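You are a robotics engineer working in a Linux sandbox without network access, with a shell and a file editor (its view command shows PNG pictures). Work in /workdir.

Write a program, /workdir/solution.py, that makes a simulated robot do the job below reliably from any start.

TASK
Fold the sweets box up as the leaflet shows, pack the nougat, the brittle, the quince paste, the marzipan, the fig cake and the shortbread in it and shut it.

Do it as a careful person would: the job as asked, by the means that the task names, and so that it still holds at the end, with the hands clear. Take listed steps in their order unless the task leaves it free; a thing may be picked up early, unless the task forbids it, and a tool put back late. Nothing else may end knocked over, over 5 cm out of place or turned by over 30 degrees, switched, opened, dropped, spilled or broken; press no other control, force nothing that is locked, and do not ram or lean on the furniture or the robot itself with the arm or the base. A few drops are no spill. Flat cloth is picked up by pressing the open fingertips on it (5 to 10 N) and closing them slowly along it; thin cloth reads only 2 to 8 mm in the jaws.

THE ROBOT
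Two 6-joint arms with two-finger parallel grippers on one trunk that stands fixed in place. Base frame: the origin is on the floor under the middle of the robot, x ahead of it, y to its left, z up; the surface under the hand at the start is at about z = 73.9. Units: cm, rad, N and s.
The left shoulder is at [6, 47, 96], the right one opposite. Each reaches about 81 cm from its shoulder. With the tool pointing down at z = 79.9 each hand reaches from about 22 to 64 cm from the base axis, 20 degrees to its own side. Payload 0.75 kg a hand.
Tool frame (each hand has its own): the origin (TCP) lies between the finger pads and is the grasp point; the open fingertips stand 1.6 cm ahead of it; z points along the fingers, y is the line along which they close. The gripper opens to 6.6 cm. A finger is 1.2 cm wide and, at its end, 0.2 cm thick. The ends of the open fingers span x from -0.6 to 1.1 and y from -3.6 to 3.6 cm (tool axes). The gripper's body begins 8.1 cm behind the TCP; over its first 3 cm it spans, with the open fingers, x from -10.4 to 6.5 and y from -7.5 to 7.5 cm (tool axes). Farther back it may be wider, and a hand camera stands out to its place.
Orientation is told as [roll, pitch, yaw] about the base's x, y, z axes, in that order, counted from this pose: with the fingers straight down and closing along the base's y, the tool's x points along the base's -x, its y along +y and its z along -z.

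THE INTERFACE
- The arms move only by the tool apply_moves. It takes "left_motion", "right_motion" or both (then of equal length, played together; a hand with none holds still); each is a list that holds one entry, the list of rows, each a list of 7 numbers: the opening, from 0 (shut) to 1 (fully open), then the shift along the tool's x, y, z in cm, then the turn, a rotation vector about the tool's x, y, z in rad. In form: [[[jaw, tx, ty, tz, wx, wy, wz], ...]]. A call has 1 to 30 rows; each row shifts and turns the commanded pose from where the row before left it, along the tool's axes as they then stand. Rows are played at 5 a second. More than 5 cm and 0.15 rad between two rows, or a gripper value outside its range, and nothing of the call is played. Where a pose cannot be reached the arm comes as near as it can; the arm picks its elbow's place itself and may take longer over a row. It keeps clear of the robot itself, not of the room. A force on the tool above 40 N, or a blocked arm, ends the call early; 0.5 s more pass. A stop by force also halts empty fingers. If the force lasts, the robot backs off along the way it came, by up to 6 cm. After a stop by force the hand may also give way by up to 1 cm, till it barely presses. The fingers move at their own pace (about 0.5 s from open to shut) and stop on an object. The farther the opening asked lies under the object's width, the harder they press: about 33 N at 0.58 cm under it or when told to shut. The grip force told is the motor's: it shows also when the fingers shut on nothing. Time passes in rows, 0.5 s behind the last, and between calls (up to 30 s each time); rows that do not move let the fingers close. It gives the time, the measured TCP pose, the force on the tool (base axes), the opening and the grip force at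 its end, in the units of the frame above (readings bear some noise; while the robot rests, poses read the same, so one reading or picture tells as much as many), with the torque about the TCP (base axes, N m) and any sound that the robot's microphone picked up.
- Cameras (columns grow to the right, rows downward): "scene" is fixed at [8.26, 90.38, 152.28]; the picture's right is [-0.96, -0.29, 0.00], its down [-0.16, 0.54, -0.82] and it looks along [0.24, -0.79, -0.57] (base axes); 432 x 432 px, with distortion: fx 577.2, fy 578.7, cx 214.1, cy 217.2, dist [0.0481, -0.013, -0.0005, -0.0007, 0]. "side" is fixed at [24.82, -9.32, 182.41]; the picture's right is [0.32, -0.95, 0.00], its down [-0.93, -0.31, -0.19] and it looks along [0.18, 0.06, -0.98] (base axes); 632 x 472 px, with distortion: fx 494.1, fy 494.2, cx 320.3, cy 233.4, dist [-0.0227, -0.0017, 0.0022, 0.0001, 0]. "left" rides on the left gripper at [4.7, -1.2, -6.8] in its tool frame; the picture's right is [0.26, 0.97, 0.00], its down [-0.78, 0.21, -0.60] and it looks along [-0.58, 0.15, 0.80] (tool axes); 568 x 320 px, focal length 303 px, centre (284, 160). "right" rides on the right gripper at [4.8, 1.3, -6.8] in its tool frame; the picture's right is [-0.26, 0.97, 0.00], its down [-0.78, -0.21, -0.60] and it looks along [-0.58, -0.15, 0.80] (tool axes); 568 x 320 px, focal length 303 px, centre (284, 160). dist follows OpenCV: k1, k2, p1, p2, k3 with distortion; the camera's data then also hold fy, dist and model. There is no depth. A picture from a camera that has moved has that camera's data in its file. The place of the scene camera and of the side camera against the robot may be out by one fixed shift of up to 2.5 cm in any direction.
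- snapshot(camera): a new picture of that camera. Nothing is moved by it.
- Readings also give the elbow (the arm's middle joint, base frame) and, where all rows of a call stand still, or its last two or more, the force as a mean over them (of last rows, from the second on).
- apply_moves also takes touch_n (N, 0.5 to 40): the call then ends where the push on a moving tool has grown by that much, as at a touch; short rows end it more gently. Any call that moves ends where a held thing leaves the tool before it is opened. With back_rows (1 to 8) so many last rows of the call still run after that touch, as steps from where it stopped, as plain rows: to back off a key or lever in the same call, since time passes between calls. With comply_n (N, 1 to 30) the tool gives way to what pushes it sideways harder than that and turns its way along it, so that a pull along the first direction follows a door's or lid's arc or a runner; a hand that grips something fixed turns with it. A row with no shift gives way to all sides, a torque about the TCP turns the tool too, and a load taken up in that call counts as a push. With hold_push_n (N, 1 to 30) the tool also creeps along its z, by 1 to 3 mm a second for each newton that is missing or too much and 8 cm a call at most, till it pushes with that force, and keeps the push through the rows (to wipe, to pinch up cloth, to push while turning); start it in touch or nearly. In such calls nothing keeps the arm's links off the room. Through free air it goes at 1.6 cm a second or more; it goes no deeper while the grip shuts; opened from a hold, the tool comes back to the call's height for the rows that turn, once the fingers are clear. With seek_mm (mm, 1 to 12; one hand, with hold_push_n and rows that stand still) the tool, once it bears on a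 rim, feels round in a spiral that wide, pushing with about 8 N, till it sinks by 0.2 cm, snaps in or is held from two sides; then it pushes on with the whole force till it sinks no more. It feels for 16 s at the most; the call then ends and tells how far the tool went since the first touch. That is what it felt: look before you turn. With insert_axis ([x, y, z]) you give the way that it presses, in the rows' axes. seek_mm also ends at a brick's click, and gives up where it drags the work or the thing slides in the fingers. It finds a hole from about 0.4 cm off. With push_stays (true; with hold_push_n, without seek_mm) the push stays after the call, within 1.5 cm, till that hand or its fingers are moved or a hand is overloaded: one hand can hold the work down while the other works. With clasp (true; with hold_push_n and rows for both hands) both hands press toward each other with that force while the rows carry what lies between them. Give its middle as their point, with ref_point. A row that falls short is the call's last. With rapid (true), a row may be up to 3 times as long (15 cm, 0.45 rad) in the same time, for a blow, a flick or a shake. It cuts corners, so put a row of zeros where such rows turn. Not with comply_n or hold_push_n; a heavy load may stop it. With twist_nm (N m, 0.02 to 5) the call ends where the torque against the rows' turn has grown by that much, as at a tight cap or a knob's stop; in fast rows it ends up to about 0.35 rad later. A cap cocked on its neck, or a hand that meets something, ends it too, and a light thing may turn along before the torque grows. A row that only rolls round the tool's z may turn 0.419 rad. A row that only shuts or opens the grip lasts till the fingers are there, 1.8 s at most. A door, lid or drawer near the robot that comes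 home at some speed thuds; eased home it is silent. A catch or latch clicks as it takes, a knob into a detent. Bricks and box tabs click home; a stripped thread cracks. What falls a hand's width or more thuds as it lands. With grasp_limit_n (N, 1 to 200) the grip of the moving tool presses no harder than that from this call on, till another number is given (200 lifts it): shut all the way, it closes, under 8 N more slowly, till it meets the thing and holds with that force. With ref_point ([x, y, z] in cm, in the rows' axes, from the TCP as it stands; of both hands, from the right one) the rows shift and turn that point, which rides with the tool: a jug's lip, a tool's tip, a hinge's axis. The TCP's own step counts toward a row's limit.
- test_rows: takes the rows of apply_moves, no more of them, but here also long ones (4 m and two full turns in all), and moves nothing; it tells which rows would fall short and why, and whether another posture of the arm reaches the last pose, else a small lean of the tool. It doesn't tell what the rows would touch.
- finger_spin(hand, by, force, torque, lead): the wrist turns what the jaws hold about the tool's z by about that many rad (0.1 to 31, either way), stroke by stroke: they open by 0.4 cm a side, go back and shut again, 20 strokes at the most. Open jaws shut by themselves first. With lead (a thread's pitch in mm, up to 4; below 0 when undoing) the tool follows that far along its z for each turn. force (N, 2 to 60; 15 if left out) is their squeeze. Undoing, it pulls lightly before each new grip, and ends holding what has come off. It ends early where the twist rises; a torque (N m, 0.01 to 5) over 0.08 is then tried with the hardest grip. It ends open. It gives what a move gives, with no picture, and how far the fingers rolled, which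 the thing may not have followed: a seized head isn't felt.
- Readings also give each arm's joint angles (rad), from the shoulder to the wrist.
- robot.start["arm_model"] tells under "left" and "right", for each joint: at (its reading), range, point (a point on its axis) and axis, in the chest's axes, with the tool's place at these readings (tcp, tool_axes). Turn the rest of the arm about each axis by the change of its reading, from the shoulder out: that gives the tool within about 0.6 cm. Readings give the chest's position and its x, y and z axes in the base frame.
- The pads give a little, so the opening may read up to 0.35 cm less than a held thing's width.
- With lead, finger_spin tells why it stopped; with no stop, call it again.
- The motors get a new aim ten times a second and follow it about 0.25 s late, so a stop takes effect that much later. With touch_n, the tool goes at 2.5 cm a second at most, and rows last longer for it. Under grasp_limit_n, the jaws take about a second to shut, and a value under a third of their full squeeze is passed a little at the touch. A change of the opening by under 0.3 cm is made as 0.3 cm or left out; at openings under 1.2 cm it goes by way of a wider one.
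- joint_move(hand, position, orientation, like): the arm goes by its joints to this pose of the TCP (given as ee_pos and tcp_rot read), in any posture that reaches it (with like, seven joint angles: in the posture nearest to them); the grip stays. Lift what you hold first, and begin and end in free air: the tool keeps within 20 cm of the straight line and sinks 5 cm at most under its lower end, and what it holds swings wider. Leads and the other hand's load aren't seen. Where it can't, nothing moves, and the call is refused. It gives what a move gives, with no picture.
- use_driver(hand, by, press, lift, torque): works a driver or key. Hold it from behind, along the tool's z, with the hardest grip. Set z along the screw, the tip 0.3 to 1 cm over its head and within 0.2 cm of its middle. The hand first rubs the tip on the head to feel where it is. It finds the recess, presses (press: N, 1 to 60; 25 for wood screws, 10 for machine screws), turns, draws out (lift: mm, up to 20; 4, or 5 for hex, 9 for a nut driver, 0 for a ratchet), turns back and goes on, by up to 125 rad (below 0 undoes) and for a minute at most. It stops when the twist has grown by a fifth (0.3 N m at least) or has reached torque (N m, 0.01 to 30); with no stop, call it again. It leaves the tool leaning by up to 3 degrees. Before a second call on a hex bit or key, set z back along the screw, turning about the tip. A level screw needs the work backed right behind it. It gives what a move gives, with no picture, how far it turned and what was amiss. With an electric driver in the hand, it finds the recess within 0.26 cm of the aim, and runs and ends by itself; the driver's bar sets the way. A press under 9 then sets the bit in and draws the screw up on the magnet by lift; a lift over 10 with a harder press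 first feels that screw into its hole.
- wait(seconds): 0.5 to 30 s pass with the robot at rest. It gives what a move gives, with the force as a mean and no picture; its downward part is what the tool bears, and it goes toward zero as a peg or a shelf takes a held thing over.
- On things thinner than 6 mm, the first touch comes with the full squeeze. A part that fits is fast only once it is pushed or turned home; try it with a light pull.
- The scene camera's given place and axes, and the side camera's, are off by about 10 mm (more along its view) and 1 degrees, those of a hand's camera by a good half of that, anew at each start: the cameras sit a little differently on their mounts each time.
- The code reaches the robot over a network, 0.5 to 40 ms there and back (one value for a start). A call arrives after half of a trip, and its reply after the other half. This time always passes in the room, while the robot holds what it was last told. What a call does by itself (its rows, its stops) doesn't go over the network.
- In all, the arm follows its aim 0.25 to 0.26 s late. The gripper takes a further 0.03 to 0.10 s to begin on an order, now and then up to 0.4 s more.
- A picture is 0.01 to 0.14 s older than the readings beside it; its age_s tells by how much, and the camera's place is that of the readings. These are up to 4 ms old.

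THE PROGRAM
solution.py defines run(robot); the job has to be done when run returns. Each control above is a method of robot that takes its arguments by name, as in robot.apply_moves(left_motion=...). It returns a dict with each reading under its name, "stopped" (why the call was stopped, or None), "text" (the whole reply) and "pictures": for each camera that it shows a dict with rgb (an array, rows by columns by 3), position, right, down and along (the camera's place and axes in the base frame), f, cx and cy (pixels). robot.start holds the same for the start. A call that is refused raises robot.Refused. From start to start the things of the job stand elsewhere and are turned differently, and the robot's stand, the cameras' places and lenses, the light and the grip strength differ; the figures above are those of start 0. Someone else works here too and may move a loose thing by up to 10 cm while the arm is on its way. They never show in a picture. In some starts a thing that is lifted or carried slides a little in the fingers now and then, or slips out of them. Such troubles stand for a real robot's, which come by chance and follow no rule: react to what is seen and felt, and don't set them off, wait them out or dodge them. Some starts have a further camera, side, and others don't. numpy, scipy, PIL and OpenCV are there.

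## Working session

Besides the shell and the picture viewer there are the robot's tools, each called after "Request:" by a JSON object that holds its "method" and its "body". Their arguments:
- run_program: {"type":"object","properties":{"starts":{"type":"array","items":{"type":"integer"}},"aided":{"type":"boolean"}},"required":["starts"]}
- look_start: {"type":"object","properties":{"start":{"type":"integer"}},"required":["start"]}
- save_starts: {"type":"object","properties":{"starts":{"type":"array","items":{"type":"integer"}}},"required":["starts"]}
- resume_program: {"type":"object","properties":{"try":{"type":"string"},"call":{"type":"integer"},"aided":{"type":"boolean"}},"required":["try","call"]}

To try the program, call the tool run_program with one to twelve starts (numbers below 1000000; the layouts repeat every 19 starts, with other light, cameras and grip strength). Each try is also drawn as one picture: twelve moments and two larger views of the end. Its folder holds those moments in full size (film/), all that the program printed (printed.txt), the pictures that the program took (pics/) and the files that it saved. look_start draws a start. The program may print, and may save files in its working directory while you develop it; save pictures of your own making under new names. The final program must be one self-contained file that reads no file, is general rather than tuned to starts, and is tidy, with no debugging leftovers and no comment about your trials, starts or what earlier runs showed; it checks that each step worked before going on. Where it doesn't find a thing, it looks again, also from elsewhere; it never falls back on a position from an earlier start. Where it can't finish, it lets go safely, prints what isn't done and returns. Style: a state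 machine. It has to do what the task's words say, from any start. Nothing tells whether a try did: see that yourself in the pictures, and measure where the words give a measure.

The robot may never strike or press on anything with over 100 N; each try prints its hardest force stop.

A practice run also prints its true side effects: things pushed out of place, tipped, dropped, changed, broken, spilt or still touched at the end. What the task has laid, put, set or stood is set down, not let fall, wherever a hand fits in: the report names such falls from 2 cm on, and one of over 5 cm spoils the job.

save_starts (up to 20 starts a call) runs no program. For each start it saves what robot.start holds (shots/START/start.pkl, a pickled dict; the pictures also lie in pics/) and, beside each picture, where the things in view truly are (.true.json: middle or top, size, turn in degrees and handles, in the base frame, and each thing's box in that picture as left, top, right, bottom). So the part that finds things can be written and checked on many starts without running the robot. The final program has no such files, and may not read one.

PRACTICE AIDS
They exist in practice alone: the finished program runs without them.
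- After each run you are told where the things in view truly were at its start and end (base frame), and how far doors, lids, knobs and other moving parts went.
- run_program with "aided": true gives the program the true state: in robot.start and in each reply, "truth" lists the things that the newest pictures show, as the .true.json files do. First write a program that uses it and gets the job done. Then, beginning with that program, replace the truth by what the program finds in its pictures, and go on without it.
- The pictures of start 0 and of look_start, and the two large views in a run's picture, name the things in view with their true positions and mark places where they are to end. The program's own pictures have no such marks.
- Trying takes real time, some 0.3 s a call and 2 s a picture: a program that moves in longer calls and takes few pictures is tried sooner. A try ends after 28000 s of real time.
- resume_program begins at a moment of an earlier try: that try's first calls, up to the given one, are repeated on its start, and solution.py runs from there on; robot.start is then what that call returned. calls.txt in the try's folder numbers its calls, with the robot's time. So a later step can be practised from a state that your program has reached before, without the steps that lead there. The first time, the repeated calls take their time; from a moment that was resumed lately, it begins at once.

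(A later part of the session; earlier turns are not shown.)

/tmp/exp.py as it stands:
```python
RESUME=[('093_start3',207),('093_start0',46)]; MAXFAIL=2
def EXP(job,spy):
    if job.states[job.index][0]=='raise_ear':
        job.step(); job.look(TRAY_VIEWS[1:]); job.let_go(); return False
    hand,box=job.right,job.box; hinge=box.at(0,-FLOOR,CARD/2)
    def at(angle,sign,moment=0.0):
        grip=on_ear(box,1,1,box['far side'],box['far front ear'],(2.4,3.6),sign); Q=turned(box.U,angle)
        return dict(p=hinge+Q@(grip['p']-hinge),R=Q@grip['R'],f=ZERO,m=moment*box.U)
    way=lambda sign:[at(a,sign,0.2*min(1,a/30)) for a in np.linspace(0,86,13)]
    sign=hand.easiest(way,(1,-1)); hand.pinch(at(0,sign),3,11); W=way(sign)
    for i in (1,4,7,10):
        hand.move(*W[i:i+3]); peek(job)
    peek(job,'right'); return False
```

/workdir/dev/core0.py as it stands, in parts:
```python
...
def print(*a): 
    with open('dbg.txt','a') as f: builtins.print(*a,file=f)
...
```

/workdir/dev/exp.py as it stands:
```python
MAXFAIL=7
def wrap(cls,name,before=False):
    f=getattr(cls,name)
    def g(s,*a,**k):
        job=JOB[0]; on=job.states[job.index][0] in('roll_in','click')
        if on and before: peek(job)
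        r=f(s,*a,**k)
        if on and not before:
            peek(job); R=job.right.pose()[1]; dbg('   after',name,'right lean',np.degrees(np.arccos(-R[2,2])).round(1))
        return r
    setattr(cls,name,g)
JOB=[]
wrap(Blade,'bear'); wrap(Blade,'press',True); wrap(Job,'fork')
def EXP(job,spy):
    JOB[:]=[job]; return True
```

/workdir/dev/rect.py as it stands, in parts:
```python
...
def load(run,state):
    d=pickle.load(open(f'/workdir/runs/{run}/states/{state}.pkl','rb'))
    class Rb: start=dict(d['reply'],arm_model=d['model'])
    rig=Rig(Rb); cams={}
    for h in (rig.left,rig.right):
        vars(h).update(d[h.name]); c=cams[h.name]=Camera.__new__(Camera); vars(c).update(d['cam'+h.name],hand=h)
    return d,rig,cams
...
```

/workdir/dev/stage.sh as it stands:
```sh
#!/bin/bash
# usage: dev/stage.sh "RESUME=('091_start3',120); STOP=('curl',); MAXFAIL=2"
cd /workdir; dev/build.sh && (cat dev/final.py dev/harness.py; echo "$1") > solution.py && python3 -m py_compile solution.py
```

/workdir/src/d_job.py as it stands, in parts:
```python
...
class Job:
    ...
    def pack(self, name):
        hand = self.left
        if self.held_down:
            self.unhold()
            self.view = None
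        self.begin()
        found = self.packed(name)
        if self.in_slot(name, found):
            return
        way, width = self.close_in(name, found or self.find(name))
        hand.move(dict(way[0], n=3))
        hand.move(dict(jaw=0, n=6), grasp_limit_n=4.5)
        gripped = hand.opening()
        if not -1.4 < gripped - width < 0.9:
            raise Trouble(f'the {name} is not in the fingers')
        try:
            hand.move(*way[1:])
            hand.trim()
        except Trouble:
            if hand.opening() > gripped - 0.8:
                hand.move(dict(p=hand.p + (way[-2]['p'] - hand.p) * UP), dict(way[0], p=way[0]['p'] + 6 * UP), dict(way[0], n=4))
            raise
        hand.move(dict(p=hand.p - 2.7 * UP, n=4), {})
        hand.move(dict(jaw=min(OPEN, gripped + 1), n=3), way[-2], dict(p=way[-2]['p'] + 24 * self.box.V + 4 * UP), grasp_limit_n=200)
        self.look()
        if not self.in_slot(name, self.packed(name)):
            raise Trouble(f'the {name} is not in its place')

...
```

```bash
cd /workdir; sed -i 's/grasp_limit_n=4.5)/grasp_limit_n=5)/' src/d_job.py; dev/stage.sh "$(cat dev/exp.py)"; cd dev; python3 - <<'E'
import sys; sys.argv=['x']
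import json
def truth(n):
    T={}
    for c in('scene','side','left','right'):
        try: d=json.load(open(f'/workdir/shots/{n}/pics/000_{c}.true.json'))
        except FileNotFoundError: continue
        for t in (d['things'] if isinstance(d,dict) else d): T[t['name']]=t
    return T
for n in range(19):
    T=truth(n); b=T['sweets box']; print(n,[round(x) for x in b['centre'][:2]],round(b['yaw']%360-180),' '.join(f"{k[:3]}({T[k]['centre'][0]:.0f},{T[k]['centre'][1]:.0f})" for k in ('nougat','brittle','quince paste','marzipan','fig cake','shortbread') if k in T))
E
cd ..; for r in 09[5-9] 10[0-3]; do ls -d runs/${r}_start* 2>/dev/null; done | tr '\n' ' '
```

```text
0 [50, -20] 0 nou(29,2) bri(28,18) qui(34,10) mar(55,6) fig(42,8) sho(58,13)
1 [41, -17] -4 nou(41,9) bri(47,32) qui(52,7) mar(47,24) fig(55,15) sho(59,23)
2 [40, -20] 6 nou(30,10) bri(34,23) qui(40,9) mar(44,16) fig(53,8) sho(54,21)
3 [37, -13] 0 nou(32,12) bri(32,23) qui(42,12) mar(42,20) fig(57,9) sho(54,23)
4 [41, -21] 14 nou(32,6) bri(32,13) qui(44,8) mar(43,18) fig(53,10) sho(54,18)
5 [47, -24] -21 nou(38,5) bri(40,14) qui(49,2) mar(49,10) fig(57,6) sho(57,18)
6 [42, -18] 24 nou(30,11) bri(29,18) qui(43,8) mar(44,16) fig(54,6) sho(40,26)
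7 [38, -21] -27 nou(29,12) bri(32,24) qui(40,9) mar(44,20) fig(49,9) sho(57,12)
8 [38, -15] -24 nou(31,12) bri(30,20) qui(44,13) mar(42,23) fig(57,5) sho(61,12)
9 [41, -16] 32 nou(30,9) bri(32,24) qui(41,11) mar(41,22) fig(53,8) sho(49,17)
10 [39, -22] -14 nou(33,9) bri(28,21) qui(44,4) mar(42,22) fig(57,5) sho(53,17)
11 [43, -22] -13 nou(35,7) bri(34,18) qui(48,10) mar(46,20) fig(58,2) sho(58,18)
12 [35, -22] -12 nou(32,4) bri(30,18) qui(42,9) mar(42,17) fig(51,8) sho(48,25)
13 [46, -22] 2 nou(33,9) bri(28,21) qui(44,11) mar(42,21) fig(52,8) sho(62,7)
14 [40, -16] 3 nou(33,10) bri(40,17) qui(55,8) mar(50,16) fig(60,16) sho(62,26)
15 [40, -14] -11 nou(31,13) bri(36,26) qui(43,11) mar(44,19) fig(51,12) sho(57,19)
16 [38, -20] 26 nou(30,6) bri(29,18) qui(42,9) mar(43,23) fig(56,5) sho(57,17)
17 [41, -15] 1 nou(28,11) bri(29,21) qui(39,10) mar(40,23) fig(57,9) sho(48,12)
18 [47, -15] 5 nou(38,12) bri(37,23) qui(48,10) mar(46,20) fig(56,10) sho(58,18)
runs/095_start3 runs/096_start3 runs/097_start3 runs/098_start3 runs/099_start12 runs/099_start3 runs/099_start5 runs/099_start9 runs/100_start0 runs/100_start12 runs/100_start16 runs/100_start5 runs/101_start5 runs/102_start16 runs/103_start5 
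```

Request:
{"method": "run_program", "body": {"starts": [1007,1014,1016,1019], "aided": true}}

```text
start 1007: the program ran to its end; ended at 990 s after 648 calls; force stops 0; side effects: none; picture: runs/112_start1007/film.png
truly, at the start (base frame, cm): sweets box middle [49.6, -19.9, 74.0], turned 180.0 degrees; nougat middle [29.1, 2.4, 74.8], turned -20.0 degrees; sweets box inside top [49.6, -20.1, 74.2], turned 180.0 degrees; brittle middle [27.6, 17.9, 74.8], turned 23.0 degrees; quince paste middle [33.7, 9.6, 74.8], turned 2.0 degrees; marzipan middle [54.8, 5.8, 74.8], turned 9.0 degrees; fig cake middle [41.9, 7.6, 74.8], turned 12.0 degrees; shortbread middle [58.4, 13.4, 74.8], turned 16.0 degrees; sweets box right front ear middle [37.1, -7.1, 74.0], turned to -0.0 degrees (shut 90.0, open 0.0); sweets box right side middle [37.0, -19.8, 74.0], turned to 0.0 degrees (shut 90.0, open 0.0); sweets box front wall middle [49.7, -7.3, 74.0], turned to -0.0 degrees (shut 90.0, open 0.0); sweets box inner wall middle [49.7, -1.8, 74.0], turned to 0.0 degrees (shut 90.0, open 0.0); sweets box wall top middle [49.7, -4.5, 74.0], turned to -0.0 degrees (shut 90.0, open 0.0); sweets box right back ear middle [36.9, -32.4, 74.0], turned to 0.0 degrees (shut 90.0, open 0.0); sweets box back wall middle [49.5, -32.5, 74.0], turned to -0.0 degrees (shut 90.0, open 0.0); sweets box left front ear middle [62.3, -7.2, 74.0], turned to -0.0 degrees (shut 90.0, open 0.0)
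truly, at the end (base frame, cm): sweets box middle [32.9, -14.1, 74.0], turned -166.0 degrees; nougat middle [28.8, -19.1, 75.1], turned -76.0 degrees; sweets box inside top [32.9, -14.2, 74.2], turned -166.0 degrees; brittle middle [33.3, -17.8, 75.1], turned -73.0 degrees; quince paste middle [38.1, -15.8, 75.1], turned -76.0 degrees; marzipan middle [31.4, -9.4, 75.1], turned -76.0 degrees; fig cake middle [36.7, -8.5, 75.1], turned -76.0 degrees; shortbread middle [26.9, -11.0, 75.1], turned -76.0 degrees; sweets box right back ear middle [28.0, -25.3, 76.5], turned to 92.3 degrees (shut 90.0, open 0.0); sweets box back wall middle [35.4, -24.0, 76.5], turned to 87.8 degrees (shut 90.0, open 0.0); sweets box left back ear middle [42.4, -21.7, 76.5], turned to 92.4 degrees (shut 90.0, open 0.0); sweets box lid middle [33.1, -14.7, 79.0], turned to 92.2 degrees (shut 90.0, open 0.0); sweets box right lid wing middle [23.6, -16.7, 77.0], turned to 90.8 degrees (shut 90.0, open 0.0); sweets box right side middle [23.0, -16.5, 76.5], turned to 89.5 degrees (shut 90.0, open 0.0); sweets box left lid wing middle [42.3, -12.1, 77.0], turned to 93.6 degrees (shut 90.0, open 0.0); sweets box left side middle [42.8, -11.6, 76.5], turned to 89.5 degrees (shut 90.0, open 0.0)
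truly, parts that move: sweets box right front ear turns from 90 (shut) to 0 (open) degrees: -0 at the start, -1.4 to 155.2 on the way, 89.6 at the end; sweets box right side turns from 90 (shut) to 0 (open) degrees: 0 at the start, 0 to 134 on the way, 89.5 at the end; sweets box front wall turns from 90 (shut) to 0 (open) degrees: -0 at the start, -0.3 to 93.7 on the way, 89.4 at the end; sweets box inner wall turns from 90 (shut) to 0 (open) degrees: 0 at the start, 0 to 127.6 on the way, 89.3 at the end; sweets box wall top turns from 90 (shut) to 0 (open) degrees: -0 at the start, -0.2 to 91.2 on the way, 89.8 at the end; sweets box right back ear turns from 90 (shut) to 0 (open) degrees: 0 at the start, -1.8 to 162.8 on the way, 92.3 at the end; sweets box back wall turns from 90 (shut) to 0 (open) degrees: -0 at the start, -3.2 to 90.6 on the way, 87.8 at the end; sweets box left front ear turns from 90 (shut) to 0 (open) degrees: -0 at the start, -1.7 to 149.9 on the way, 89.6 at the end
roll_in: the inner wall does not go down

start 1014: the program ran to its end; ended at 702 s after 495 calls; force stops 0; side effects: sweets box front is still touched; picture: runs/112_start1014/film.png
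truly, at the start (base frame, cm): sweets box middle [38.0, -21.1, 74.0], turned 153.0 degrees; nougat middle [29.2, 11.6, 74.8], turned 15.0 degrees; sweets box inside top [37.9, -21.3, 74.2], turned 153.0 degrees; brittle middle [31.5, 23.8, 74.8], turned -13.0 degrees; quince paste middle [40.2, 8.7, 74.8], turned 5.0 degrees; marzipan middle [43.7, 20.5, 74.8], turned -19.0 degrees; fig cake middle [48.7, 9.0, 74.8], turned -25.0 degrees; shortbread middle [56.8, 11.9, 74.8], turned 36.0 degrees; sweets box right side middle [26.8, -15.3, 74.0], turned to 0.0 degrees (shut 90.0, open 0.0); sweets box right front ear middle [32.7, -4.0, 74.0], turned to -0.0 degrees (shut 90.0, open 0.0); sweets box front wall middle [43.8, -9.9, 74.0], turned to -0.0 degrees (shut 90.0, open 0.0); sweets box wall top middle [45.1, -7.5, 74.0], turned to -0.0 degrees (shut 90.0, open 0.0); sweets box inner wall middle [46.4, -5.0, 74.0], turned to 0.0 degrees (shut 90.0, open 0.0); sweets box right back ear middle [21.0, -26.5, 74.0], turned to 0.0 degrees (shut 90.0, open 0.0); sweets box back wall middle [32.2, -32.3, 74.0], turned to -0.0 degrees (shut 90.0, open 0.0); sweets box left side middle [49.2, -27.0, 74.0], turned to 0.0 degrees (shut 90.0, open 0.0)
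truly, at the end (base frame, cm): sweets box middle [28.9, -11.9, 78.4], turned -172.0 degrees; nougat middle [29.2, 11.6, 74.8], turned 15.0 degrees; sweets box inside top [28.9, -12.1, 78.5], turned -172.0 degrees; brittle middle [31.5, 23.8, 74.8], turned -13.0 degrees; quince paste middle [40.2, 8.7, 74.8], turned 5.0 degrees; marzipan middle [43.7, 20.5, 74.8], turned -19.0 degrees; fig cake middle [48.7, 9.0, 74.8], turned -25.0 degrees; shortbread middle [56.8, 11.9, 74.8], turned 36.0 degrees; sweets box lid flap middle [34.0, -46.9, 74.1], turned to 0.1 degrees (shut 90.0, open 0.0); sweets box lid middle [32.3, -35.4, 74.1], turned to -1.1 degrees (shut 90.0, open 0.0); sweets box right lid wing middle [20.8, -37.4, 74.1], turned to 0.3 degrees (shut 90.0, open 0.0); sweets box left lid wing middle [43.9, -34.0, 74.2], turned to 1.3 degrees (shut 90.0, open 0.0); sweets box back wall middle [30.6, -23.4, 74.1], turned to 26.5 degrees (shut 90.0, open 0.0); sweets box right back ear middle [23.0, -22.7, 76.5], turned to 92.1 degrees (shut 90.0, open 0.0); sweets box left back ear middle [37.6, -20.6, 76.4], turned to 90.8 degrees (shut 90.0, open 0.0); sweets box left front ear middle [34.9, -3.1, 84.9], turned to 89.6 degrees (shut 90.0, open 0.0)
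truly, parts that move: sweets box right side turns from 90 (shut) to 0 (open) degrees: 0 at the start, 0 to 135.8 on the way, 89.7 at the end; sweets box right front ear turns from 90 (shut) to 0 (open) degrees: -0 at the start, -1.9 to 154.8 on the way, 89.6 at the end; sweets box front wall turns from 90 (shut) to 0 (open) degrees: -0 at the start, -1.4 to 90.7 on the way, 89.4 at the end; sweets box wall top turns from 90 (shut) to 0 (open) degrees: -0 at the start, -0.2 to 93.9 on the way, 89.1 at the end; sweets box inner wall turns from 90 (shut) to 0 (open) degrees: 0 at the start, 0 to 125.6 on the way, 90 at the end; sweets box right back ear turns from 90 (shut) to 0 (open) degrees: 0 at the start, -0.8 to 162.5 on the way, 92.1 at the end; sweets box back wall turns from 90 (shut) to 0 (open) degrees: -0 at the start, -1.8 to 29.3 on the way, 26.5 at the end; sweets box left side turns from 90 (shut) to 0 (open) degrees: 0 at the start, 0 to 135.2 on the way, 89.7 at the end
roll_in: the front has sprung open
roll_in: the front has sprung open
roll_in: the box does not look as it should
roll_in: the box does not look as it should
roll_in: the box does not look as it should
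roll_in: the box does not look as it should
roll_in: the box does not look as it should

start 1016: the program ran to its end; ended at 1112 s after 711 calls; force stops 0; side effects: none; picture: runs/112_start1016/film.png
truly, at the start (base frame, cm): sweets box middle [41.0, -16.4, 74.0], turned -148.0 degrees; nougat middle [29.5, 9.2, 74.8], turned -5.0 degrees; sweets box inside top [41.1, -16.6, 74.2], turned -148.0 degrees; brittle middle [31.8, 23.9, 74.8], turned 0.0 degrees; quince paste middle [40.7, 10.9, 74.8], turned -8.0 degrees; marzipan middle [41.4, 21.5, 74.8], turned 0.0 degrees; fig cake middle [53.0, 8.3, 74.8], turned -25.0 degrees; shortbread middle [49.1, 17.0, 74.8], turned 14.0 degrees; sweets box right front ear middle [23.6, -12.2, 74.0], turned to -0.0 degrees (shut 90.0, open 0.0); sweets box front wall middle [34.3, -5.7, 74.0], turned to -0.0 degrees (shut 90.0, open 0.0); sweets box wall top middle [32.9, -3.3, 74.0], turned to -0.0 degrees (shut 90.0, open 0.0); sweets box inner wall middle [31.4, -1.0, 74.0], turned to 0.0 degrees (shut 90.0, open 0.0); sweets box right side middle [30.2, -23.1, 74.0], turned to 0.0 degrees (shut 90.0, open 0.0); sweets box left front ear middle [45.0, 1.0, 74.0], turned to -0.0 degrees (shut 90.0, open 0.0); sweets box left side middle [51.7, -9.8, 74.0], turned to 0.0 degrees (shut 90.0, open 0.0); sweets box right back ear middle [36.9, -33.7, 74.0], turned to 0.0 degrees (shut 90.0, open 0.0)
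truly, at the end (base frame, cm): sweets box middle [35.6, -16.8, 74.0], turned -161.0 degrees; nougat middle [31.6, -21.6, 75.1], turned -71.0 degrees; sweets box inside top [35.6, -16.9, 74.2], turned -161.0 degrees; brittle middle [36.2, -20.2, 75.1], turned -71.0 degrees; quince paste middle [40.7, -17.8, 75.1], turned -71.0 degrees; marzipan middle [33.7, -12.0, 75.1], turned -71.0 degrees; fig cake middle [38.8, -10.9, 75.1], turned -72.0 degrees; shortbread middle [29.0, -14.0, 75.1], turned -71.0 degrees; sweets box right back ear middle [31.8, -28.5, 76.5], turned to 89.1 degrees (shut 90.0, open 0.0); sweets box back wall middle [39.0, -26.7, 76.5], turned to 82.3 degrees (shut 90.0, open 0.0); sweets box right lid wing middle [27.0, -21.4, 83.2], turned to 93.4 degrees (shut 90.0, open 0.0); sweets box lid middle [36.5, -19.6, 84.5], turned to 62.1 degrees (shut 90.0, open 0.0); sweets box left back ear middle [45.8, -23.7, 76.5], turned to 89.1 degrees (shut 90.0, open 0.0); sweets box right side middle [25.9, -20.1, 76.5], turned to 89.5 degrees (shut 90.0, open 0.0); sweets box lid flap middle [33.5, -10.8, 91.5], turned to -7.1 degrees (shut 90.0, open 0.0); sweets box left lid wing middle [45.1, -15.2, 83.2], turned to 93.1 degrees (shut 90.0, open 0.0)
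truly, parts that move: sweets box right front ear turns from 90 (shut) to 0 (open) degrees: -0 at the start, -1.5 to 152.9 on the way, 89.6 at the end; sweets box front wall turns from 90 (shut) to 0 (open) degrees: -0 at the start, -1.5 to 91.3 on the way, 89.4 at the end; sweets box wall top turns from 90 (shut) to 0 (open) degrees: -0 at the start, -0.2 to 92.9 on the way, 92.3 at the end; sweets box inner wall turns from 90 (shut) to 0 (open) degrees: 0 at the start, 0 to 125 on the way, 86.9 at the end; sweets box right side turns from 90 (shut) to 0 (open) degrees: 0 at the start, 0 to 135.5 on the way, 89.5 at the end; sweets box left front ear turns from 90 (shut) to 0 (open) degrees: -0 at the start, -0.7 to 152.1 on the way, 89.6 at the end; sweets box left side turns from 90 (shut) to 0 (open) degrees: 0 at the start, 0 to 134.9 on the way, 89.5 at the end; sweets box right back ear turns from 90 (shut) to 0 (open) degrees: 0 at the start, -1.3 to 162.6 on the way, 89.1 at the end
crease: the right hand cannot reach
shut: the lid does not stay shut
The lid does not look shut.

start 1019: the program ran to its end; ended at 981 s after 687 calls; force stops 0; side effects: none; picture: runs/112_start1019/film.png
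truly, at the start (base frame, cm): sweets box middle [35.3, -22.0, 74.0], turned 168.0 degrees; nougat middle [31.8, 4.2, 74.8], turned -17.0 degrees; sweets box inside top [35.3, -22.2, 74.2], turned 168.0 degrees; brittle middle [30.3, 18.0, 74.8], turned 17.0 degrees; quince paste middle [42.4, 8.6, 74.8], turned 9.0 degrees; marzipan middle [41.8, 17.3, 74.8], turned 0.0 degrees; fig cake middle [51.1, 8.3, 74.8], turned -20.0 degrees; shortbread middle [48.4, 24.9, 74.8], turned 25.0 degrees; sweets box front wall middle [37.9, -9.6, 74.0], turned to -0.0 degrees (shut 90.0, open 0.0); sweets box wall top middle [38.5, -6.9, 74.0], turned to -0.0 degrees (shut 90.0, open 0.0); sweets box right front ear middle [25.6, -6.9, 74.0], turned to -0.0 degrees (shut 90.0, open 0.0); sweets box inner wall middle [39.1, -4.2, 74.0], turned to 0.0 degrees (shut 90.0, open 0.0); sweets box right side middle [23.0, -19.4, 74.0], turned to 0.0 degrees (shut 90.0, open 0.0); sweets box left front ear middle [50.3, -12.1, 74.0], turned to -0.0 degrees (shut 90.0, open 0.0); sweets box left side middle [47.7, -24.6, 74.0], turned to 0.0 degrees (shut 90.0, open 0.0); sweets box back wall middle [32.7, -34.4, 74.0], turned to -0.0 degrees (shut 90.0, open 0.0)
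truly, at the end (base frame, cm): sweets box middle [32.1, -14.9, 74.0], turned -168.0 degrees; nougat middle [27.9, -19.2, 75.1], turned -79.0 degrees; sweets box inside top [32.1, -15.1, 74.2], turned -168.0 degrees; brittle middle [32.6, -18.0, 75.1], turned -78.0 degrees; quince paste middle [37.3, -16.0, 75.1], turned -79.0 degrees; marzipan middle [41.8, 17.3, 74.8], turned 0.0 degrees; fig cake middle [51.1, 8.3, 74.8], turned -20.0 degrees; shortbread middle [48.4, 24.9, 74.8], turned 25.0 degrees; sweets box lid flap middle [38.7, -46.1, 85.1], turned to 69.8 degrees (shut 90.0, open 0.0); sweets box right lid wing middle [27.7, -39.4, 80.4], turned to 100.5 degrees (shut 90.0, open 0.0); sweets box lid middle [37.0, -38.0, 78.6], turned to 27.8 degrees (shut 90.0, open 0.0); sweets box left lid wing middle [46.3, -35.4, 80.5], turned to 92.1 degrees (shut 90.0, open 0.0); sweets box right back ear middle [26.8, -26.0, 76.5], turned to 91.8 degrees (shut 90.0, open 0.0); sweets box back wall middle [34.7, -27.3, 74.1], turned to 0.2 degrees (shut 90.0, open 0.0); sweets box left back ear middle [41.4, -22.9, 76.5], turned to 91.6 degrees (shut 90.0, open 0.0); sweets box right side middle [22.1, -17.0, 76.5], turned to 89.6 degrees (shut 90.0, open 0.0)
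truly, parts that move: sweets box front wall turns from 90 (shut) to 0 (open) degrees: -0 at the start, -1.8 to 91.1 on the way, 89.4 at the end; sweets box wall top turns from 90 (shut) to 0 (open) degrees: -0 at the start, -0.2 to 93.2 on the way, 92.1 at the end; sweets box right front ear turns from 90 (shut) to 0 (open) degrees: -0 at the start, -1.5 to 152.6 on the way, 89.6 at the end; sweets box inner wall turns from 90 (shut) to 0 (open) degrees: 0 at the start, 0 to 124.7 on the way, 87 at the end; sweets box right side turns from 90 (shut) to 0 (open) degrees: 0 at the start, 0 to 135.5 on the way, 89.6 at the end; sweets box left front ear turns from 90 (shut) to 0 (open) degrees: -0 at the start, -1.8 to 151.3 on the way, 89.6 at the end; sweets box left side turns from 90 (shut) to 0 (open) degrees: 0 at the start, 0 to 135.6 on the way, 89.4 at the end; sweets box back wall turns from 90 (shut) to 0 (open) degrees: -0 at the start, -2.9 to 25.1 on the way, 0.2 at the end
survey: the views of the blank do not agree
survey: the views of the blank do not agree
survey: the views of the blank do not agree
curl: apply_moves ended early: out of reach
pack quince paste: the quince paste is not in its place
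pack quince paste: the quince paste is not to be seen
pack quince paste: the quince paste is not to be seen
```

```bash
cd /workdir
for s in 1007 1014 1016 1019; do tail -1 runs/112_start$s/dbg.txt; done; sed -n "/=== ('roll_in'/,\$p" runs/112_start1014/dbg.txt | grep -v "trim\|jump.swing\|right lean" | cut -c1-165 | sed 's/ns=.* fw:/ fw:/' | head -150
```

```text
=== end call 648 sim 990 real 2370 at 23:08:24
=== end call 493 sim 702 real 1739 at 22:57:52
=== end call 711 sim 1112 real 2763 at 23:14:57
=== end call 680 sim 981 real 2285 at 23:06:56
=== ('roll_in',) call 287 sim 453 real 1041 at 22:46:15 pics 39
288 454s hover.rise r[-9.4 11.6 23.1]e[-0.1  0.1 -0.1] F[3 7 1] j0.0 g26.0 
290 458s hold_floor.hover r[-1.8 -2.2  4.9]e[0.2 0.3 0.3] F[1 0 1] j0.0 g25.9 
293 460s roll_in.hold_floor r[-2.3 -2.6  0.5]e[-0.3 -0.1 -0. ] F[-2  0 12] j0.0 g25.5 
294 461s roll_in.hold_floor r[-2.3 -2.6  0.5]e[-0.3 -0.1 -0. ] F[-2 -1 23] j0.0 g25.8 
296 464s fork.hover l[-4.6 13.9  4.5]e[-0.1 -0.1  0. ] F[-2  3  2] j6.56 g0.1 
299 472s g.fork l[-4.3  9.   5.3]e[0.2 0.1 0.2] F[-3  3  7] j3.68 g1.1 
300 473s fork.roll l[-4.3  9.1  5.2]e[ 0.2  0.3 -0. ] F[-3  3 13] j3.7 g1.7 
301 474s fork.roll l[-4.2  9.1  5.1]e[ 0.2  0.4 -0. ] F[-3  2 15] j3.7 g2.0 
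302 475s fork.roll l[-4.2  9.2  4.7]e[ 0.3  0.4 -0.1] F[-4  4 17] j3.66 g0.5 
303 476s fork.roll l[-4.3  9.2  4.4]e[ 0.2  0.4 -0. ] F[ 0 -6 22] j3.68 g1.7 
304 477s fork.roll l[-4.3  9.3  4.1]e[0.2 0.4 0.1] F[ 0 -5 20] j3.4 g1.6 
305 479s fork.roll l[-4.3  9.3  3.6]e[ 0.2  0.3 -0.2] F[ 0 -3 18] j3.18 g2.5 
306 480s fork.roll l[-4.3  9.3  3.1]e[ 0.2  0.1 -0.2] F[ 2 -9 16] j2.84 g3.5 
307 481s fork.roll l[-4.4  9.4  2.3]e[ 0.1  0.1 -0.5] F[ 2 -8 15] j2.7 g5.0 
308 482s fork.roll l[-4.7 10.2  0.4]e[-0.2  0.9 -1.6] F[ 0 -6 12] j2.64 g3.2 
309 484s fork.roll l[-4.6 10.   0.4]e[-0.1  0.7 -0.7] F[-4  7  9] j2.52 g0.1 
310 485s <genexpr>.roll l[-4.7  9.6  0.9]e[-0.2 -0.2 -0.1] F[-4  4 -1] j1.68 g2.2 
   peek 311 scene [34.2, -13.7] 1.0 t0 fw=90 wt=47 iw=122 bw=23  fw:90.4 wt:47.1 iw:122.2
312 487s roll_in.seat_tabs l[-4.7  9.8  0.9]e[-0.2 -0.1 -0.1] F[ 0 -2  2] j1.36 g5.2 
313 489s roll_in.seat_tabs r[ 3.9 -2.8  8.4]e[-0.1 -0.3 -0.2] F[ 0  0 -4] j0.0 g25.6 
314 492s roll_in.seat_tabs r[7.3 7.5 9. ]e[ 0.1 -0.4 -0.3] F[-5 -2  1] j0.0 g26.0 
315 494s roll_in.seat_tabs r[ 7.2 10.7  6.6]e[-0.1 -0.3 -0.4] F[-5 -3  3] j0.0 g25.9 
   peek 318 scene [34.4, -13.9] 1.0 t0 fw=90 wt=60 iw=120  fw:90.5 wt:59.5 iw:120.0
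319 497s g.press r[ 7.3 10.8  5.4]e[ 0.1 -0.1  0. ] F[ 1  2 14] j0.0 g26.1 
320 498s g.bear r[ 7.3 10.8  5.3]e[ 0.1 -0.1 -0. ] F[-1  3 28] j0.0 g25.9 
   peek 321 scene [34.4, -13.9] 1.0 t0 fw=90 wt=60 iw=119  fw:90.5 wt:60.5 iw:119.0
322 500s roll_in.seat_tabs r[ 7.3 10.8  5.3]e[ 0.1 -0.1 -0. ] F[-1  2 26] j0.0 g25.1 
323 501s g.bear r[ 7.3 10.8  5.3]e[ 0.  -0.2 -0.1] F[ 4  8 27] j0.0 g25.6 
   peek 324 scene [34.4, -13.9] 1.0 t0 fw=90 wt=62 iw=117  fw:90.5 wt:62.4 iw:117.2
325 502s roll_in.seat_tabs r[ 7.3 10.8  5.3]e[ 0.  -0.2 -0.1] F[ 4  8 27] j0.0 g25.5 
326 504s roll_in.seat_tabs r[ 7.  10.6  6.7]e[-0.3 -0.1 -0.4] F[ 8  5 -5] j0.0 g25.4 
   peek 328 scene [34.4, -13.9] 1.0 t0 fw=90 wt=64 iw=115  fw:90.3 wt:64.5 iw:115.3
329 507s g.press r[ 7.3 10.6  5.4]e[ 0.1 -0.1 -0. ] F[ 0  1 13] j0.0 g25.9 
330 508s g.bear r[ 7.3 10.6  5.3]e[ 0.1 -0.1 -0. ] F[-2  6 25] j0.0 g25.7 
   peek 331 scene [34.4, -13.9] 1.0 t0 fw=90 wt=64 iw=115  fw:90.5 wt:64.5 iw:115.3
332 509s roll_in.seat_tabs r[ 7.3 10.5  5.3]e[ 0.1 -0.1 -0. ] F[ 0  6 25] j0.0 g25.3 
333 510s g.bear r[ 7.3 10.5  5.3]e[ 0.1 -0.1 -0.1] F[ 3 10 28] j0.0 g25.4 
   peek 334 scene [34.4, -13.9] 1.0 t0 fw=90 wt=67 iw=113  fw:90.5 wt:67.1 iw:112.8
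335 512s roll_in.seat_tabs r[ 7.3 10.5  5.2]e[ 0.  -0.1 -0.1] F[-1  7 29] j0.0 g25.3 
336 514s roll_in.release l[-4.3 10.2 11.2]e[ 0.2  0.3 -0.8] F[ 1 -2 -3] j6.6 g0.0 
337 515s _run_code.roll_in l[-4.3 15.1 11.7]e[ 0.2  0.2 -0.3] F[ 4 -7 -1] j0.0 g25.9 
339 518s hover.hover l[-2.8  8.9  7.4]e[ 0.1  0.3 -0. ] F[-2  4  3] j0.0 g25.6 
   peek 342 scene [34.4, -13.9] 1.0 t0 fw=91 wt=69 iw=109  fw:90.6 wt:68.8 iw:109.1
343 522s g.press l[-3.   8.5  5.3]e[-0.1 -0.1 -0.1] F[-4 10 22] j0.0 g25.8 
   peek 344 scene [34.4, -13.9] 1.0 t0 fw=91 wt=69 iw=109  fw:90.7 wt:69.2 iw:108.7
345 523s roll_in.press_home l[-3.   8.5  5.3]e[-0.1 -0.1 -0.1] F[-5  9 22] j0.0 g25.4 
346 524s g.bear l[-3.   8.5  5.3]e[-0.1 -0.1 -0.1] F[-4  9 29] j0.0 g25.4 
347 525s g.bear l[-3.1  8.5  5.3]e[-0.1 -0.1 -0.1] F[-1  4 30] j0.0 g25.4 
348 526s g.bear l[-3.1  8.5  5.3]e[-0.1 -0.1 -0.1] F[ 0  1 32] j0.0 g25.3 
   peek 349 scene [34.4, -13.9] 1.0 t0 fw=91 wt=69 iw=108  fw:90.6 wt:69.4 iw:108.4
350 528s roll_in.press_home l[-3.1  8.5  5.3]e[-0.1 -0.1 -0.1] F[ 0  0 29] j0.0 g25.2 
351 529s roll_in.press_home l[-3.2 12.4 10.1]e[-0.2 -0.2 -0.3] F[ 1 -4 -4] j0.0 g25.9 
352 531s _run_code.roll_in l[-2.9 24.3 16.7]e[-0.1 -0.3  0.3] F[ 2 -4 -3] j0.0 g25.6 
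353 532s _run_code.roll_in r[ 7.5 11.   5.8]e[0.3 0.3 0.5] F[-2 -1  2] j0.0 g25.3 
354 534s roll_in.release r[9.9 6.8 7.5]e[ 0.3 -0.1 -0.1] F[ 2  2 -4] j0.6 g0.1 
355 535s picture.rise r[ 9.7  6.7 22.8]e[ 0.  -0.2 -0.1] F[ 0  1 -3] j6.6 g0.1 
   fit 357 q0.61 n152 d1.3 x=34.6 y=-14.4 y=-1.7 fw=48.9 | TRUE [34.6, -14.4] -1.0 t0 fw=51 wt=37 iw=72 ns=80 nfe=84 nbe=92 fs=80 ffe=82
   fit 357 q0.61 n151 d1.3 x=34.7 y=-14.4 y=-1.8 fw=48.4 | TRUE [34.6, -14.4] -1.0 t0 fw=51 wt=37 iw=72 ns=80 nfe=84 nbe=92 fs=80 ffe=82
   fit 359 q0.62 n140 d1.5 x=34.5 y=-14.3 y=-1.5 fw=42.7 | TRUE [34.6, -14.4] -1.0 t0 fw=51 wt=37 iw=72 bw=23 ns=80 nfe=84 nbe=92 ffe=82
   fit 359 q0.62 n139 d1.6 x=34.5 y=-14.4 y=-1.5 fw=41.9 | TRUE [34.6, -14.4] -1.0 t0 fw=51 wt=37 iw=72 bw=23 ns=80 nfe=84 nbe=92 ffe=82
!!! roll_in: the front has sprung open
361 543s let_go.release l[-4.4 27.3 18.9]e[-0.1 -0.3  0.3] F[ 2 -3 -1] j0.0 g25.7 
362 544s let_go.rise l[-4.5 27.5 20.3]e[-0.2 -0.1  0.3] F[ 1  0 -3] j0.0 g25.2 
=== ('roll_in',) call 363 sim 546 real 1291 at 22:50:25 pics 51
   fit 365 q0.80 n222 d1.7 x=34.5 y=-14.3 y=-1.5 fw=49.4 iw=78.2 | TRUE [34.6, -14.4] -1.0 t0 fw=51 wt=37 iw=72 ns=80 nfe=84 nbe=92 fs=80 ffe=82
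366 550s hover.rise r[-10.7  11.1  23.6]e[-0.4  0.1  0.4] F[-2 -6 -2] j0.0 g24.3 
368 553s hold_floor.hover r[-1.8 -2.3  5.1]e[0.2 0.2 0.5] F[1 0 2] j0.0 g24.1 
370 555s roll_in.hold_floor r[-2.  -2.6  0.5]e[-0.  -0.1 -0. ] F[0 1 8] j0.0 g24.2 
371 556s roll_in.hold_floor r[-2.  -2.6  0.5]e[-0.  -0.1 -0. ] F[-1  1 22] j0.0 g23.5 
372 557s hover.rise l[-3.5 49.9 20.4]e[ 0.2 -0.2  0.4] F[ 2  0 -2] j6.58 g0.0 
374 560s fork.hover l[-4.4 12.5  6.5]e[ 0.1 -0.1  0.1] F[1 0 2] j6.58 g0.0 
377 567s g.fork l[-4.7  9.   4.8]e[-0.2  0.2 -0.2] F[-3  4  8] j3.82 g1.0 
378 568s fork.roll l[-4.6  9.4  3.9]e[-0.1  0.6 -1. ] F[-3  0  6] j3.88 g3.2 
379 570s fork.roll l[-4.6  9.2  3.4]e[-0.1  0.3 -0.5] F[-2  1 15] j3.24 g3.2 
380 571s fork.roll l[-4.7  9.2  2.8]e[-0.2 -0.1 -0.3] F[-1 -3 13] j2.74 g3.9 
381 572s fork.roll l[-4.9  9.6  1.3]e[-0.4  0.3 -1.1] F[  3 -11  10] j2.76 g4.4 
382 573s fork.roll l[-5.1  9.9  0.4]e[-0.6  0.6 -0.7] F[-3  5 12] j2.56 g0.0 
383 574s <genexpr>.roll l[-5.2  9.7  0.7]e[-0.7 -0.1 -0.3] F[-4  6  0] j1.64 g1.3 
   peek 384 scene [34.6, -14.4] -1.0 t0 fw=90 wt=59 iw=116 bw=23  fw:90.1 wt:58.8 iw:116.1
385 577s roll_in.seat_tabs l[-5.2  9.8  0.6]e[-0.7 -0.1 -0.4] F[-1 -1  4] j0.88 g8.9 
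386 579s roll_in.seat_tabs r[ 3.9 -2.5  8.4]e[-0.1 -0.  -0.2] F[ 0  0 -3] j0.0 g24.6 
387 582s roll_in.seat_tabs r[7.2 7.7 9.1]e[-0.1 -0.3 -0.2] F[-5 -3  3] j0.0 g23.9 
388 584s roll_in.seat_tabs r[ 6.9 10.8  6.8]e[-0.3 -0.2 -0.2] F[-5 -4  2] j0.0 g23.8 
   peek 391 scene [34.6, -14.4] -1.0 t0 fw=90 wt=61 iw=119  fw:90.5 wt:60.7 iw:118.8
392 588s g.press r[ 7.4 10.9  5.4]e[ 0.2 -0.   0. ] F[-1  2 17] j0.0 g23.8 
393 589s g.bear r[ 7.4 10.9  5.3]e[ 0.2 -0.1 -0.1] F[ 1  4 22] j0.0 g24.0 
   peek 394 scene [34.7, -14.4] -1.0 t0 fw=90 wt=64 iw=115  fw:90.5 wt:64.5 iw:115.2
395 590s roll_in.seat_tabs r[ 7.4 10.9  5.3]e[ 0.1 -0.1 -0.1] F[ 1  6 22] j0.0 g24.1 
396 591s g.bear r[ 7.4 10.8  5.2]e[ 0.1 -0.1 -0.2] F[ 3 10 28] j0.0 g23.4 
   peek 397 scene [34.7, -14.4] -1.0 t0 fw=90 wt=72 iw=108  fw:90.5 wt:72.0 iw:108.1
398 593s roll_in.seat_tabs r[ 7.4 10.8  5.1]e[ 0.1 -0.2 -0.2] F[ 3 11 28] j0.0 g24.5 
399 594s roll_in.seat_tabs r[ 7.3 10.6  6.6]e[ 0.  -0.  -0.5] F[ 7  5 -4] j0.0 g24.2 
   peek 402 scene [34.7, -14.4] -1.0 t0 fw=90 wt=79 iw=102  fw:89.7 wt:78.8 iw:101.5
403 598s g.press r[ 7.4 10.4  5.2]e[ 0.1 -0.3 -0.1] F[-1  1 13] j0.0 g24.3 
404 599s g.bear r[ 7.3 10.3  5.2]e[ 0.1 -0.4 -0.1] F[ 3  9 22] j0.0 g23.8 
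   peek 405 scene [34.6, -14.4] -1.0 t0 fw=90 wt=78 iw=103  fw:90.5 wt:77.7 iw:102.6
406 600s roll_in.seat_tabs r[ 7.3 10.3  5.2]e[ 0.1 -0.4 -0.1] F[ 2  8 21] j0.0 g23.6 
407 601s g.bear r[ 7.3 10.2  5.2]e[ 0.  -0.4 -0.2] F[ 0  8 31] j0.0 g25.1  heard: click, click
   peek 408 scene [34.6, -14.4] -2.0 t0 fw=90 wt=79 iw=101  fw:90.5 wt:79.4 iw:101.0
409 603s roll_in.seat_tabs r[ 7.3 10.2  5.2]e[ 0.  -0.5 -0.2] F[ 1  8 32] j0.0 g25.2 
410 605s roll_in.release l[-4.6 10.3 10.9]e[-0.1  0.4 -1.1] F[ 1 -1 -3] j6.58 g0.1 
411 606s _run_code.roll_in l[-4.5 15.1 11.3]e[ 0.   0.1 -0.7] F[ 4 -8 -1] j0.0 g25.5 
413 610s hover.hover l[-2.9  8.8  7. ]e[ 0.1  0.2 -0.4] F[-2  4  2] j0.0 g26.3 
   peek 416 scene [34.6, -14.5] -2.0 t0 fw=91 wt=80 iw=99  fw:90.6 wt:79.7 iw:99.4
417 613s g.press l[-3.   8.7  5.2]e[-0.1  0.1 -0.2] F[-3  2 15] j0.0 g25.6 
418 614s g.bear l[-3.   8.7  5.2]e[-0.1  0.1 -0.2] F[ 0 -2 22] j0.0 g25.1 
419 615s g.bear l[-3.   8.7  5.1]e[-0.1  0.1 -0.2] F[ 1 -3 24] j0.0 g25.8 
   peek 420 scene [34.6, -14.5] -2.0 t0 fw=91 wt=88 iw=92  fw:90.6 wt:88.0 iw:92.5
421 616s roll_in.press_home l[-3.   8.7  5.1]e[-0.1  0.1 -0.2] F[ 2 -5 23] j0.0 g25.5 
422 617s g.bear l[-3.1  8.7  5.1]e[-0.1  0.1 -0.3] F[  6 -11  28] j0.0 g25.5 
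423 618s g.bear l[-3.1  8.7  5.1]e[-0.1  0.1 -0.3] F[  6 -12  31] j0.0 g25.2 
   peek 424 scene [34.6, -14.5] -2.0 t0 fw=90 wt=92 iw=89  fw:90.5 wt:92.0 iw:88.6
425 619s roll_in.press_home l[-3.1  8.7  5. ]e[-0.1  0.1 -0.3] F[  6 -13  28] j0.0 g25.6 
426 621s roll_in.press_home l[-3.  12.6 10.4]e[-0.1 -0.  -0. ] F[ 3 -4 -5] j0.0 g25.9 
427 623s _run_code.roll_in l[-3.3 24.4 16.7]e[-0.  -0.2  0.4] F[ 2 -4 -2] j0.0 g25.9 
428 624s _run_code.roll_in r[ 7.6 10.6  5.8]e[ 0.4 -0.1  0.5] F[-5 -3  2] j0.0 g24.5 
429 626s roll_in.release r[9.8 6.7 7.5]e[ 0.2 -0.1 -0. ] F[-1  1 -4] j0.6 g0.0 
430 628s picture.rise r[ 9.7  6.6 22.7]e[ 0.  -0.2 -0.2] F[ 1  1 -4] j6.6 g0.1 
   fit 432 q0.10 n25 d0.8 x=32.2 y=-13.8 y=-4.6 fw=86.3 | TRUE [28.8, -12.2] 9.0 t29 fw=89 wt=89 iw=90 ns=90 nfe=90 nbe=92 fs=90 ffe=90
   fit 432 q0.10 n23 d1.0 x=31.5 y=-13.7 y=-2.4 fw=86.2 | TRUE [28.8, -12.2] 9.0 t29 fw=89 wt=89 iw=90 ns=90 nfe=90 nbe=92 fs=90 ffe=90
   fit 434 q0.08 n17 d1.4 x=33.4 y=-13.0 y=-7.3 fw=91.2 | TRUE [28.8, -12.2] 9.0 t29 fw=89 wt=89 iw=90 ns=90 nfe=90 nbe=92 fs=90 ffe=90
   fit 434 q0.33 n43 d0.9 x=30.2 y=-11.1 y=2.5 fw=101.7 | TRUE [28.8, -12.2] 9.0 t29 fw=89 wt=89 iw=90 ns=90 nfe=90 nbe=92 fs=90 ffe=90
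!!! roll_in: the front has sprung open
436 636s let_go.release l[-4.9 27.3 19.2]e[-0.1 -0.2  0.5] F[ 3 -3 -2] j0.0 g25.7 
437 637s let_go.rise l[-5.1 27.5 20.5]e[-0.3 -0.   0.5] F[ 0  0 -3] j0.0 g25.5 
=== ('roll_in',) call 438 sim 639 real 1560 at 22:54:53 pics 64
   fit 440 q0.09 n19 d14.9 x=31.4 y=-13.8 y=-4.6 fw=86.0 iw=73.1 | TRUE [28.8, -12.2] 9.0 t28 fw=89 wt=89 iw=90 ns=90 nfe=90 nbe=92 fs=90 ffe=90
   fit 440 q0.42 n86 d30.0 x=29.0 y=-14.8 y=8.5 fw=81.7 iw=73.0 | TRUE [28.8, -12.2] 9.0 t28 fw=89 wt=89 iw=90 ns=90 nfe=90 nbe=92 fs=90 ffe=90
   fit 442 q0.06 n12 d14.3 x=32.3 y=-13.2 y=-4.6 fw=83.9 iw=73.8 | TRUE [28.8, -12.2] 9.0 t28 fw=89 wt=89 iw=90 ns=90 nfe=90 nbe=92 fs=90 ffe=90
   fit 442 q0.31 n39 d30.0 x=30.7 y=-11.1 y=-2.3 fw=102.7 iw=73.0 | TRUE [28.8, -12.2] 9.0 t28 fw=89 wt=89 iw=90 ns=90 nfe=90 nbe=92 fs=90 ffe=90
   fit 444 q0.15 n22 d13.9 x=31.1 y=-13.7 y=-9.8 fw=70.1 iw=72.9 | TRUE [28.8, -12.2] 9.0 t28 fw=89 wt=89 iw=90 ns=90 nfe=90 nbe=92 fs=90 ffe=90
   fit 444 q0.20 n16 d60.0 x=31.3 y=4.9 y=-9.0 fw=51.0 iw=73.0 | TRUE [28.8, -12.2] 9.0 t28 fw=89 wt=89 iw=90 ns=90 nfe=90 nbe=92 fs=90 ffe=90
   fit 446 q0.17 n28 d30.0 x=32.0 y=-14.4 y=-9.1 fw=51.0 iw=73.0 | TRUE [28.8, -12.1] 9.0 t28 fw=89 wt=89 iw=90 bw=29 ns=90 nfe=90 nbe=92
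   fit 446 q0.38 n63 d8.4 x=34.3 y=-5.6 y=-18.9 fw=55.7 iw=69.3 | TRUE [28.8, -12.1] 9.0 t28 fw=89 wt=89 iw=90 bw=29 ns=90 nfe=90 nbe=92
!!! roll_in: the box does not look as it should
448 651s let_go.release l[-3.8 50.1 24.1]e[-0.1 -0.1  0.1] F[ 0 -1 -2] j0.0 g25.9 
=== ('roll_in',) call 449 sim 652 real 1596 at 22:55:30 pics 68
   fit 451 q0.11 n20 d14.9 x=31.5 y=-13.9 y=-5.3 fw=79.7 iw=73.6 | TRUE [28.8, -12.1] 9.0 t28 fw=89 wt=89 iw=90 ns=90 nfe=90 nbe=92 fs=90 ffe=90
   fit 451 q0.42 n85 d29.1 x=29.0 y=-14.7 y=8.4 fw=81.7 iw=66.0 | TRUE [28.8, -12.1] 9.0 t28 fw=89 wt=89 iw=90 ns=90 nfe=90 nbe=92 fs=90 ffe=90
   fit 453 q0.09 n16 d14.5 x=32.3 y=-14.0 y=-3.6 fw=72.0 iw=73.1 | TRUE [28.8, -12.1] 9.0 t28 fw=89 wt=89 iw=90 ns=90 nfe=90 nbe=92 fs=90 ffe=90
   fit 453 q0.30 n38 d26.2 x=30.8 y=-11.1 y=-2.9 fw=104.1 iw=68.2 | TRUE [28.8, -12.1] 9.0 t28 fw=89 wt=89 iw=90 ns=90 nfe=90 nbe=92 fs=90 ffe=90
   fit 455 q0.15 n22 d13.8 x=31.1 y=-14.0 y=-6.3 fw=65.1 iw=73.9 | TRUE [28.8, -12.1] 9.0 t28 fw=89 wt=89 iw=90 ns=90 nfe=90 nbe=92 fs=90 ffe=90
   fit 455 q0.20 n16 d60.0 x=28.7 y=4.9 y=-4.1 fw=51.0 iw=73.0 | TRUE [28.8, -12.1] 9.0 t28 fw=89 wt=89 iw=90 ns=90 nfe=90 nbe=92 fs=90 ffe=90
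   fit 457 q0.20 n33 d30.0 x=31.8 y=-14.6 y=-8.0 fw=51.0 iw=73.0 | TRUE [28.8, -12.1] 9.0 t28 fw=89 wt=89 iw=90 bw=29 ns=90 nfe=90 nbe=92
   fit 457 q0.36 n63 d26.2 x=34.3 y=-5.5 y=-18.8 fw=67.2 iw=61.0 | TRUE [28.8, -12.1] 9.0 t28 fw=89 wt=89 iw=90 bw=29 ns=90 nfe=90 nbe=92
!!! roll_in: the box does not look as it should
459 663s let_go.release l[-3.8 50.2 24.3]e[-0.  -0.1  0.3] F[ 1 -1 -3] j0.0 g25.5 
=== ('roll_in',) call 460 sim 664 real 1633 at 22:56:06 pics 72
   fit 462 q0.12 n22 d14.8 x=31.5 y=-13.9 y=-4.9 fw=80.7 iw=73.8 | TRUE [28.8, -12.1] 9.0 t28 fw=89 wt=89 iw=90 ns=90 nfe=90 nbe=92 fs=90 ffe=90
```

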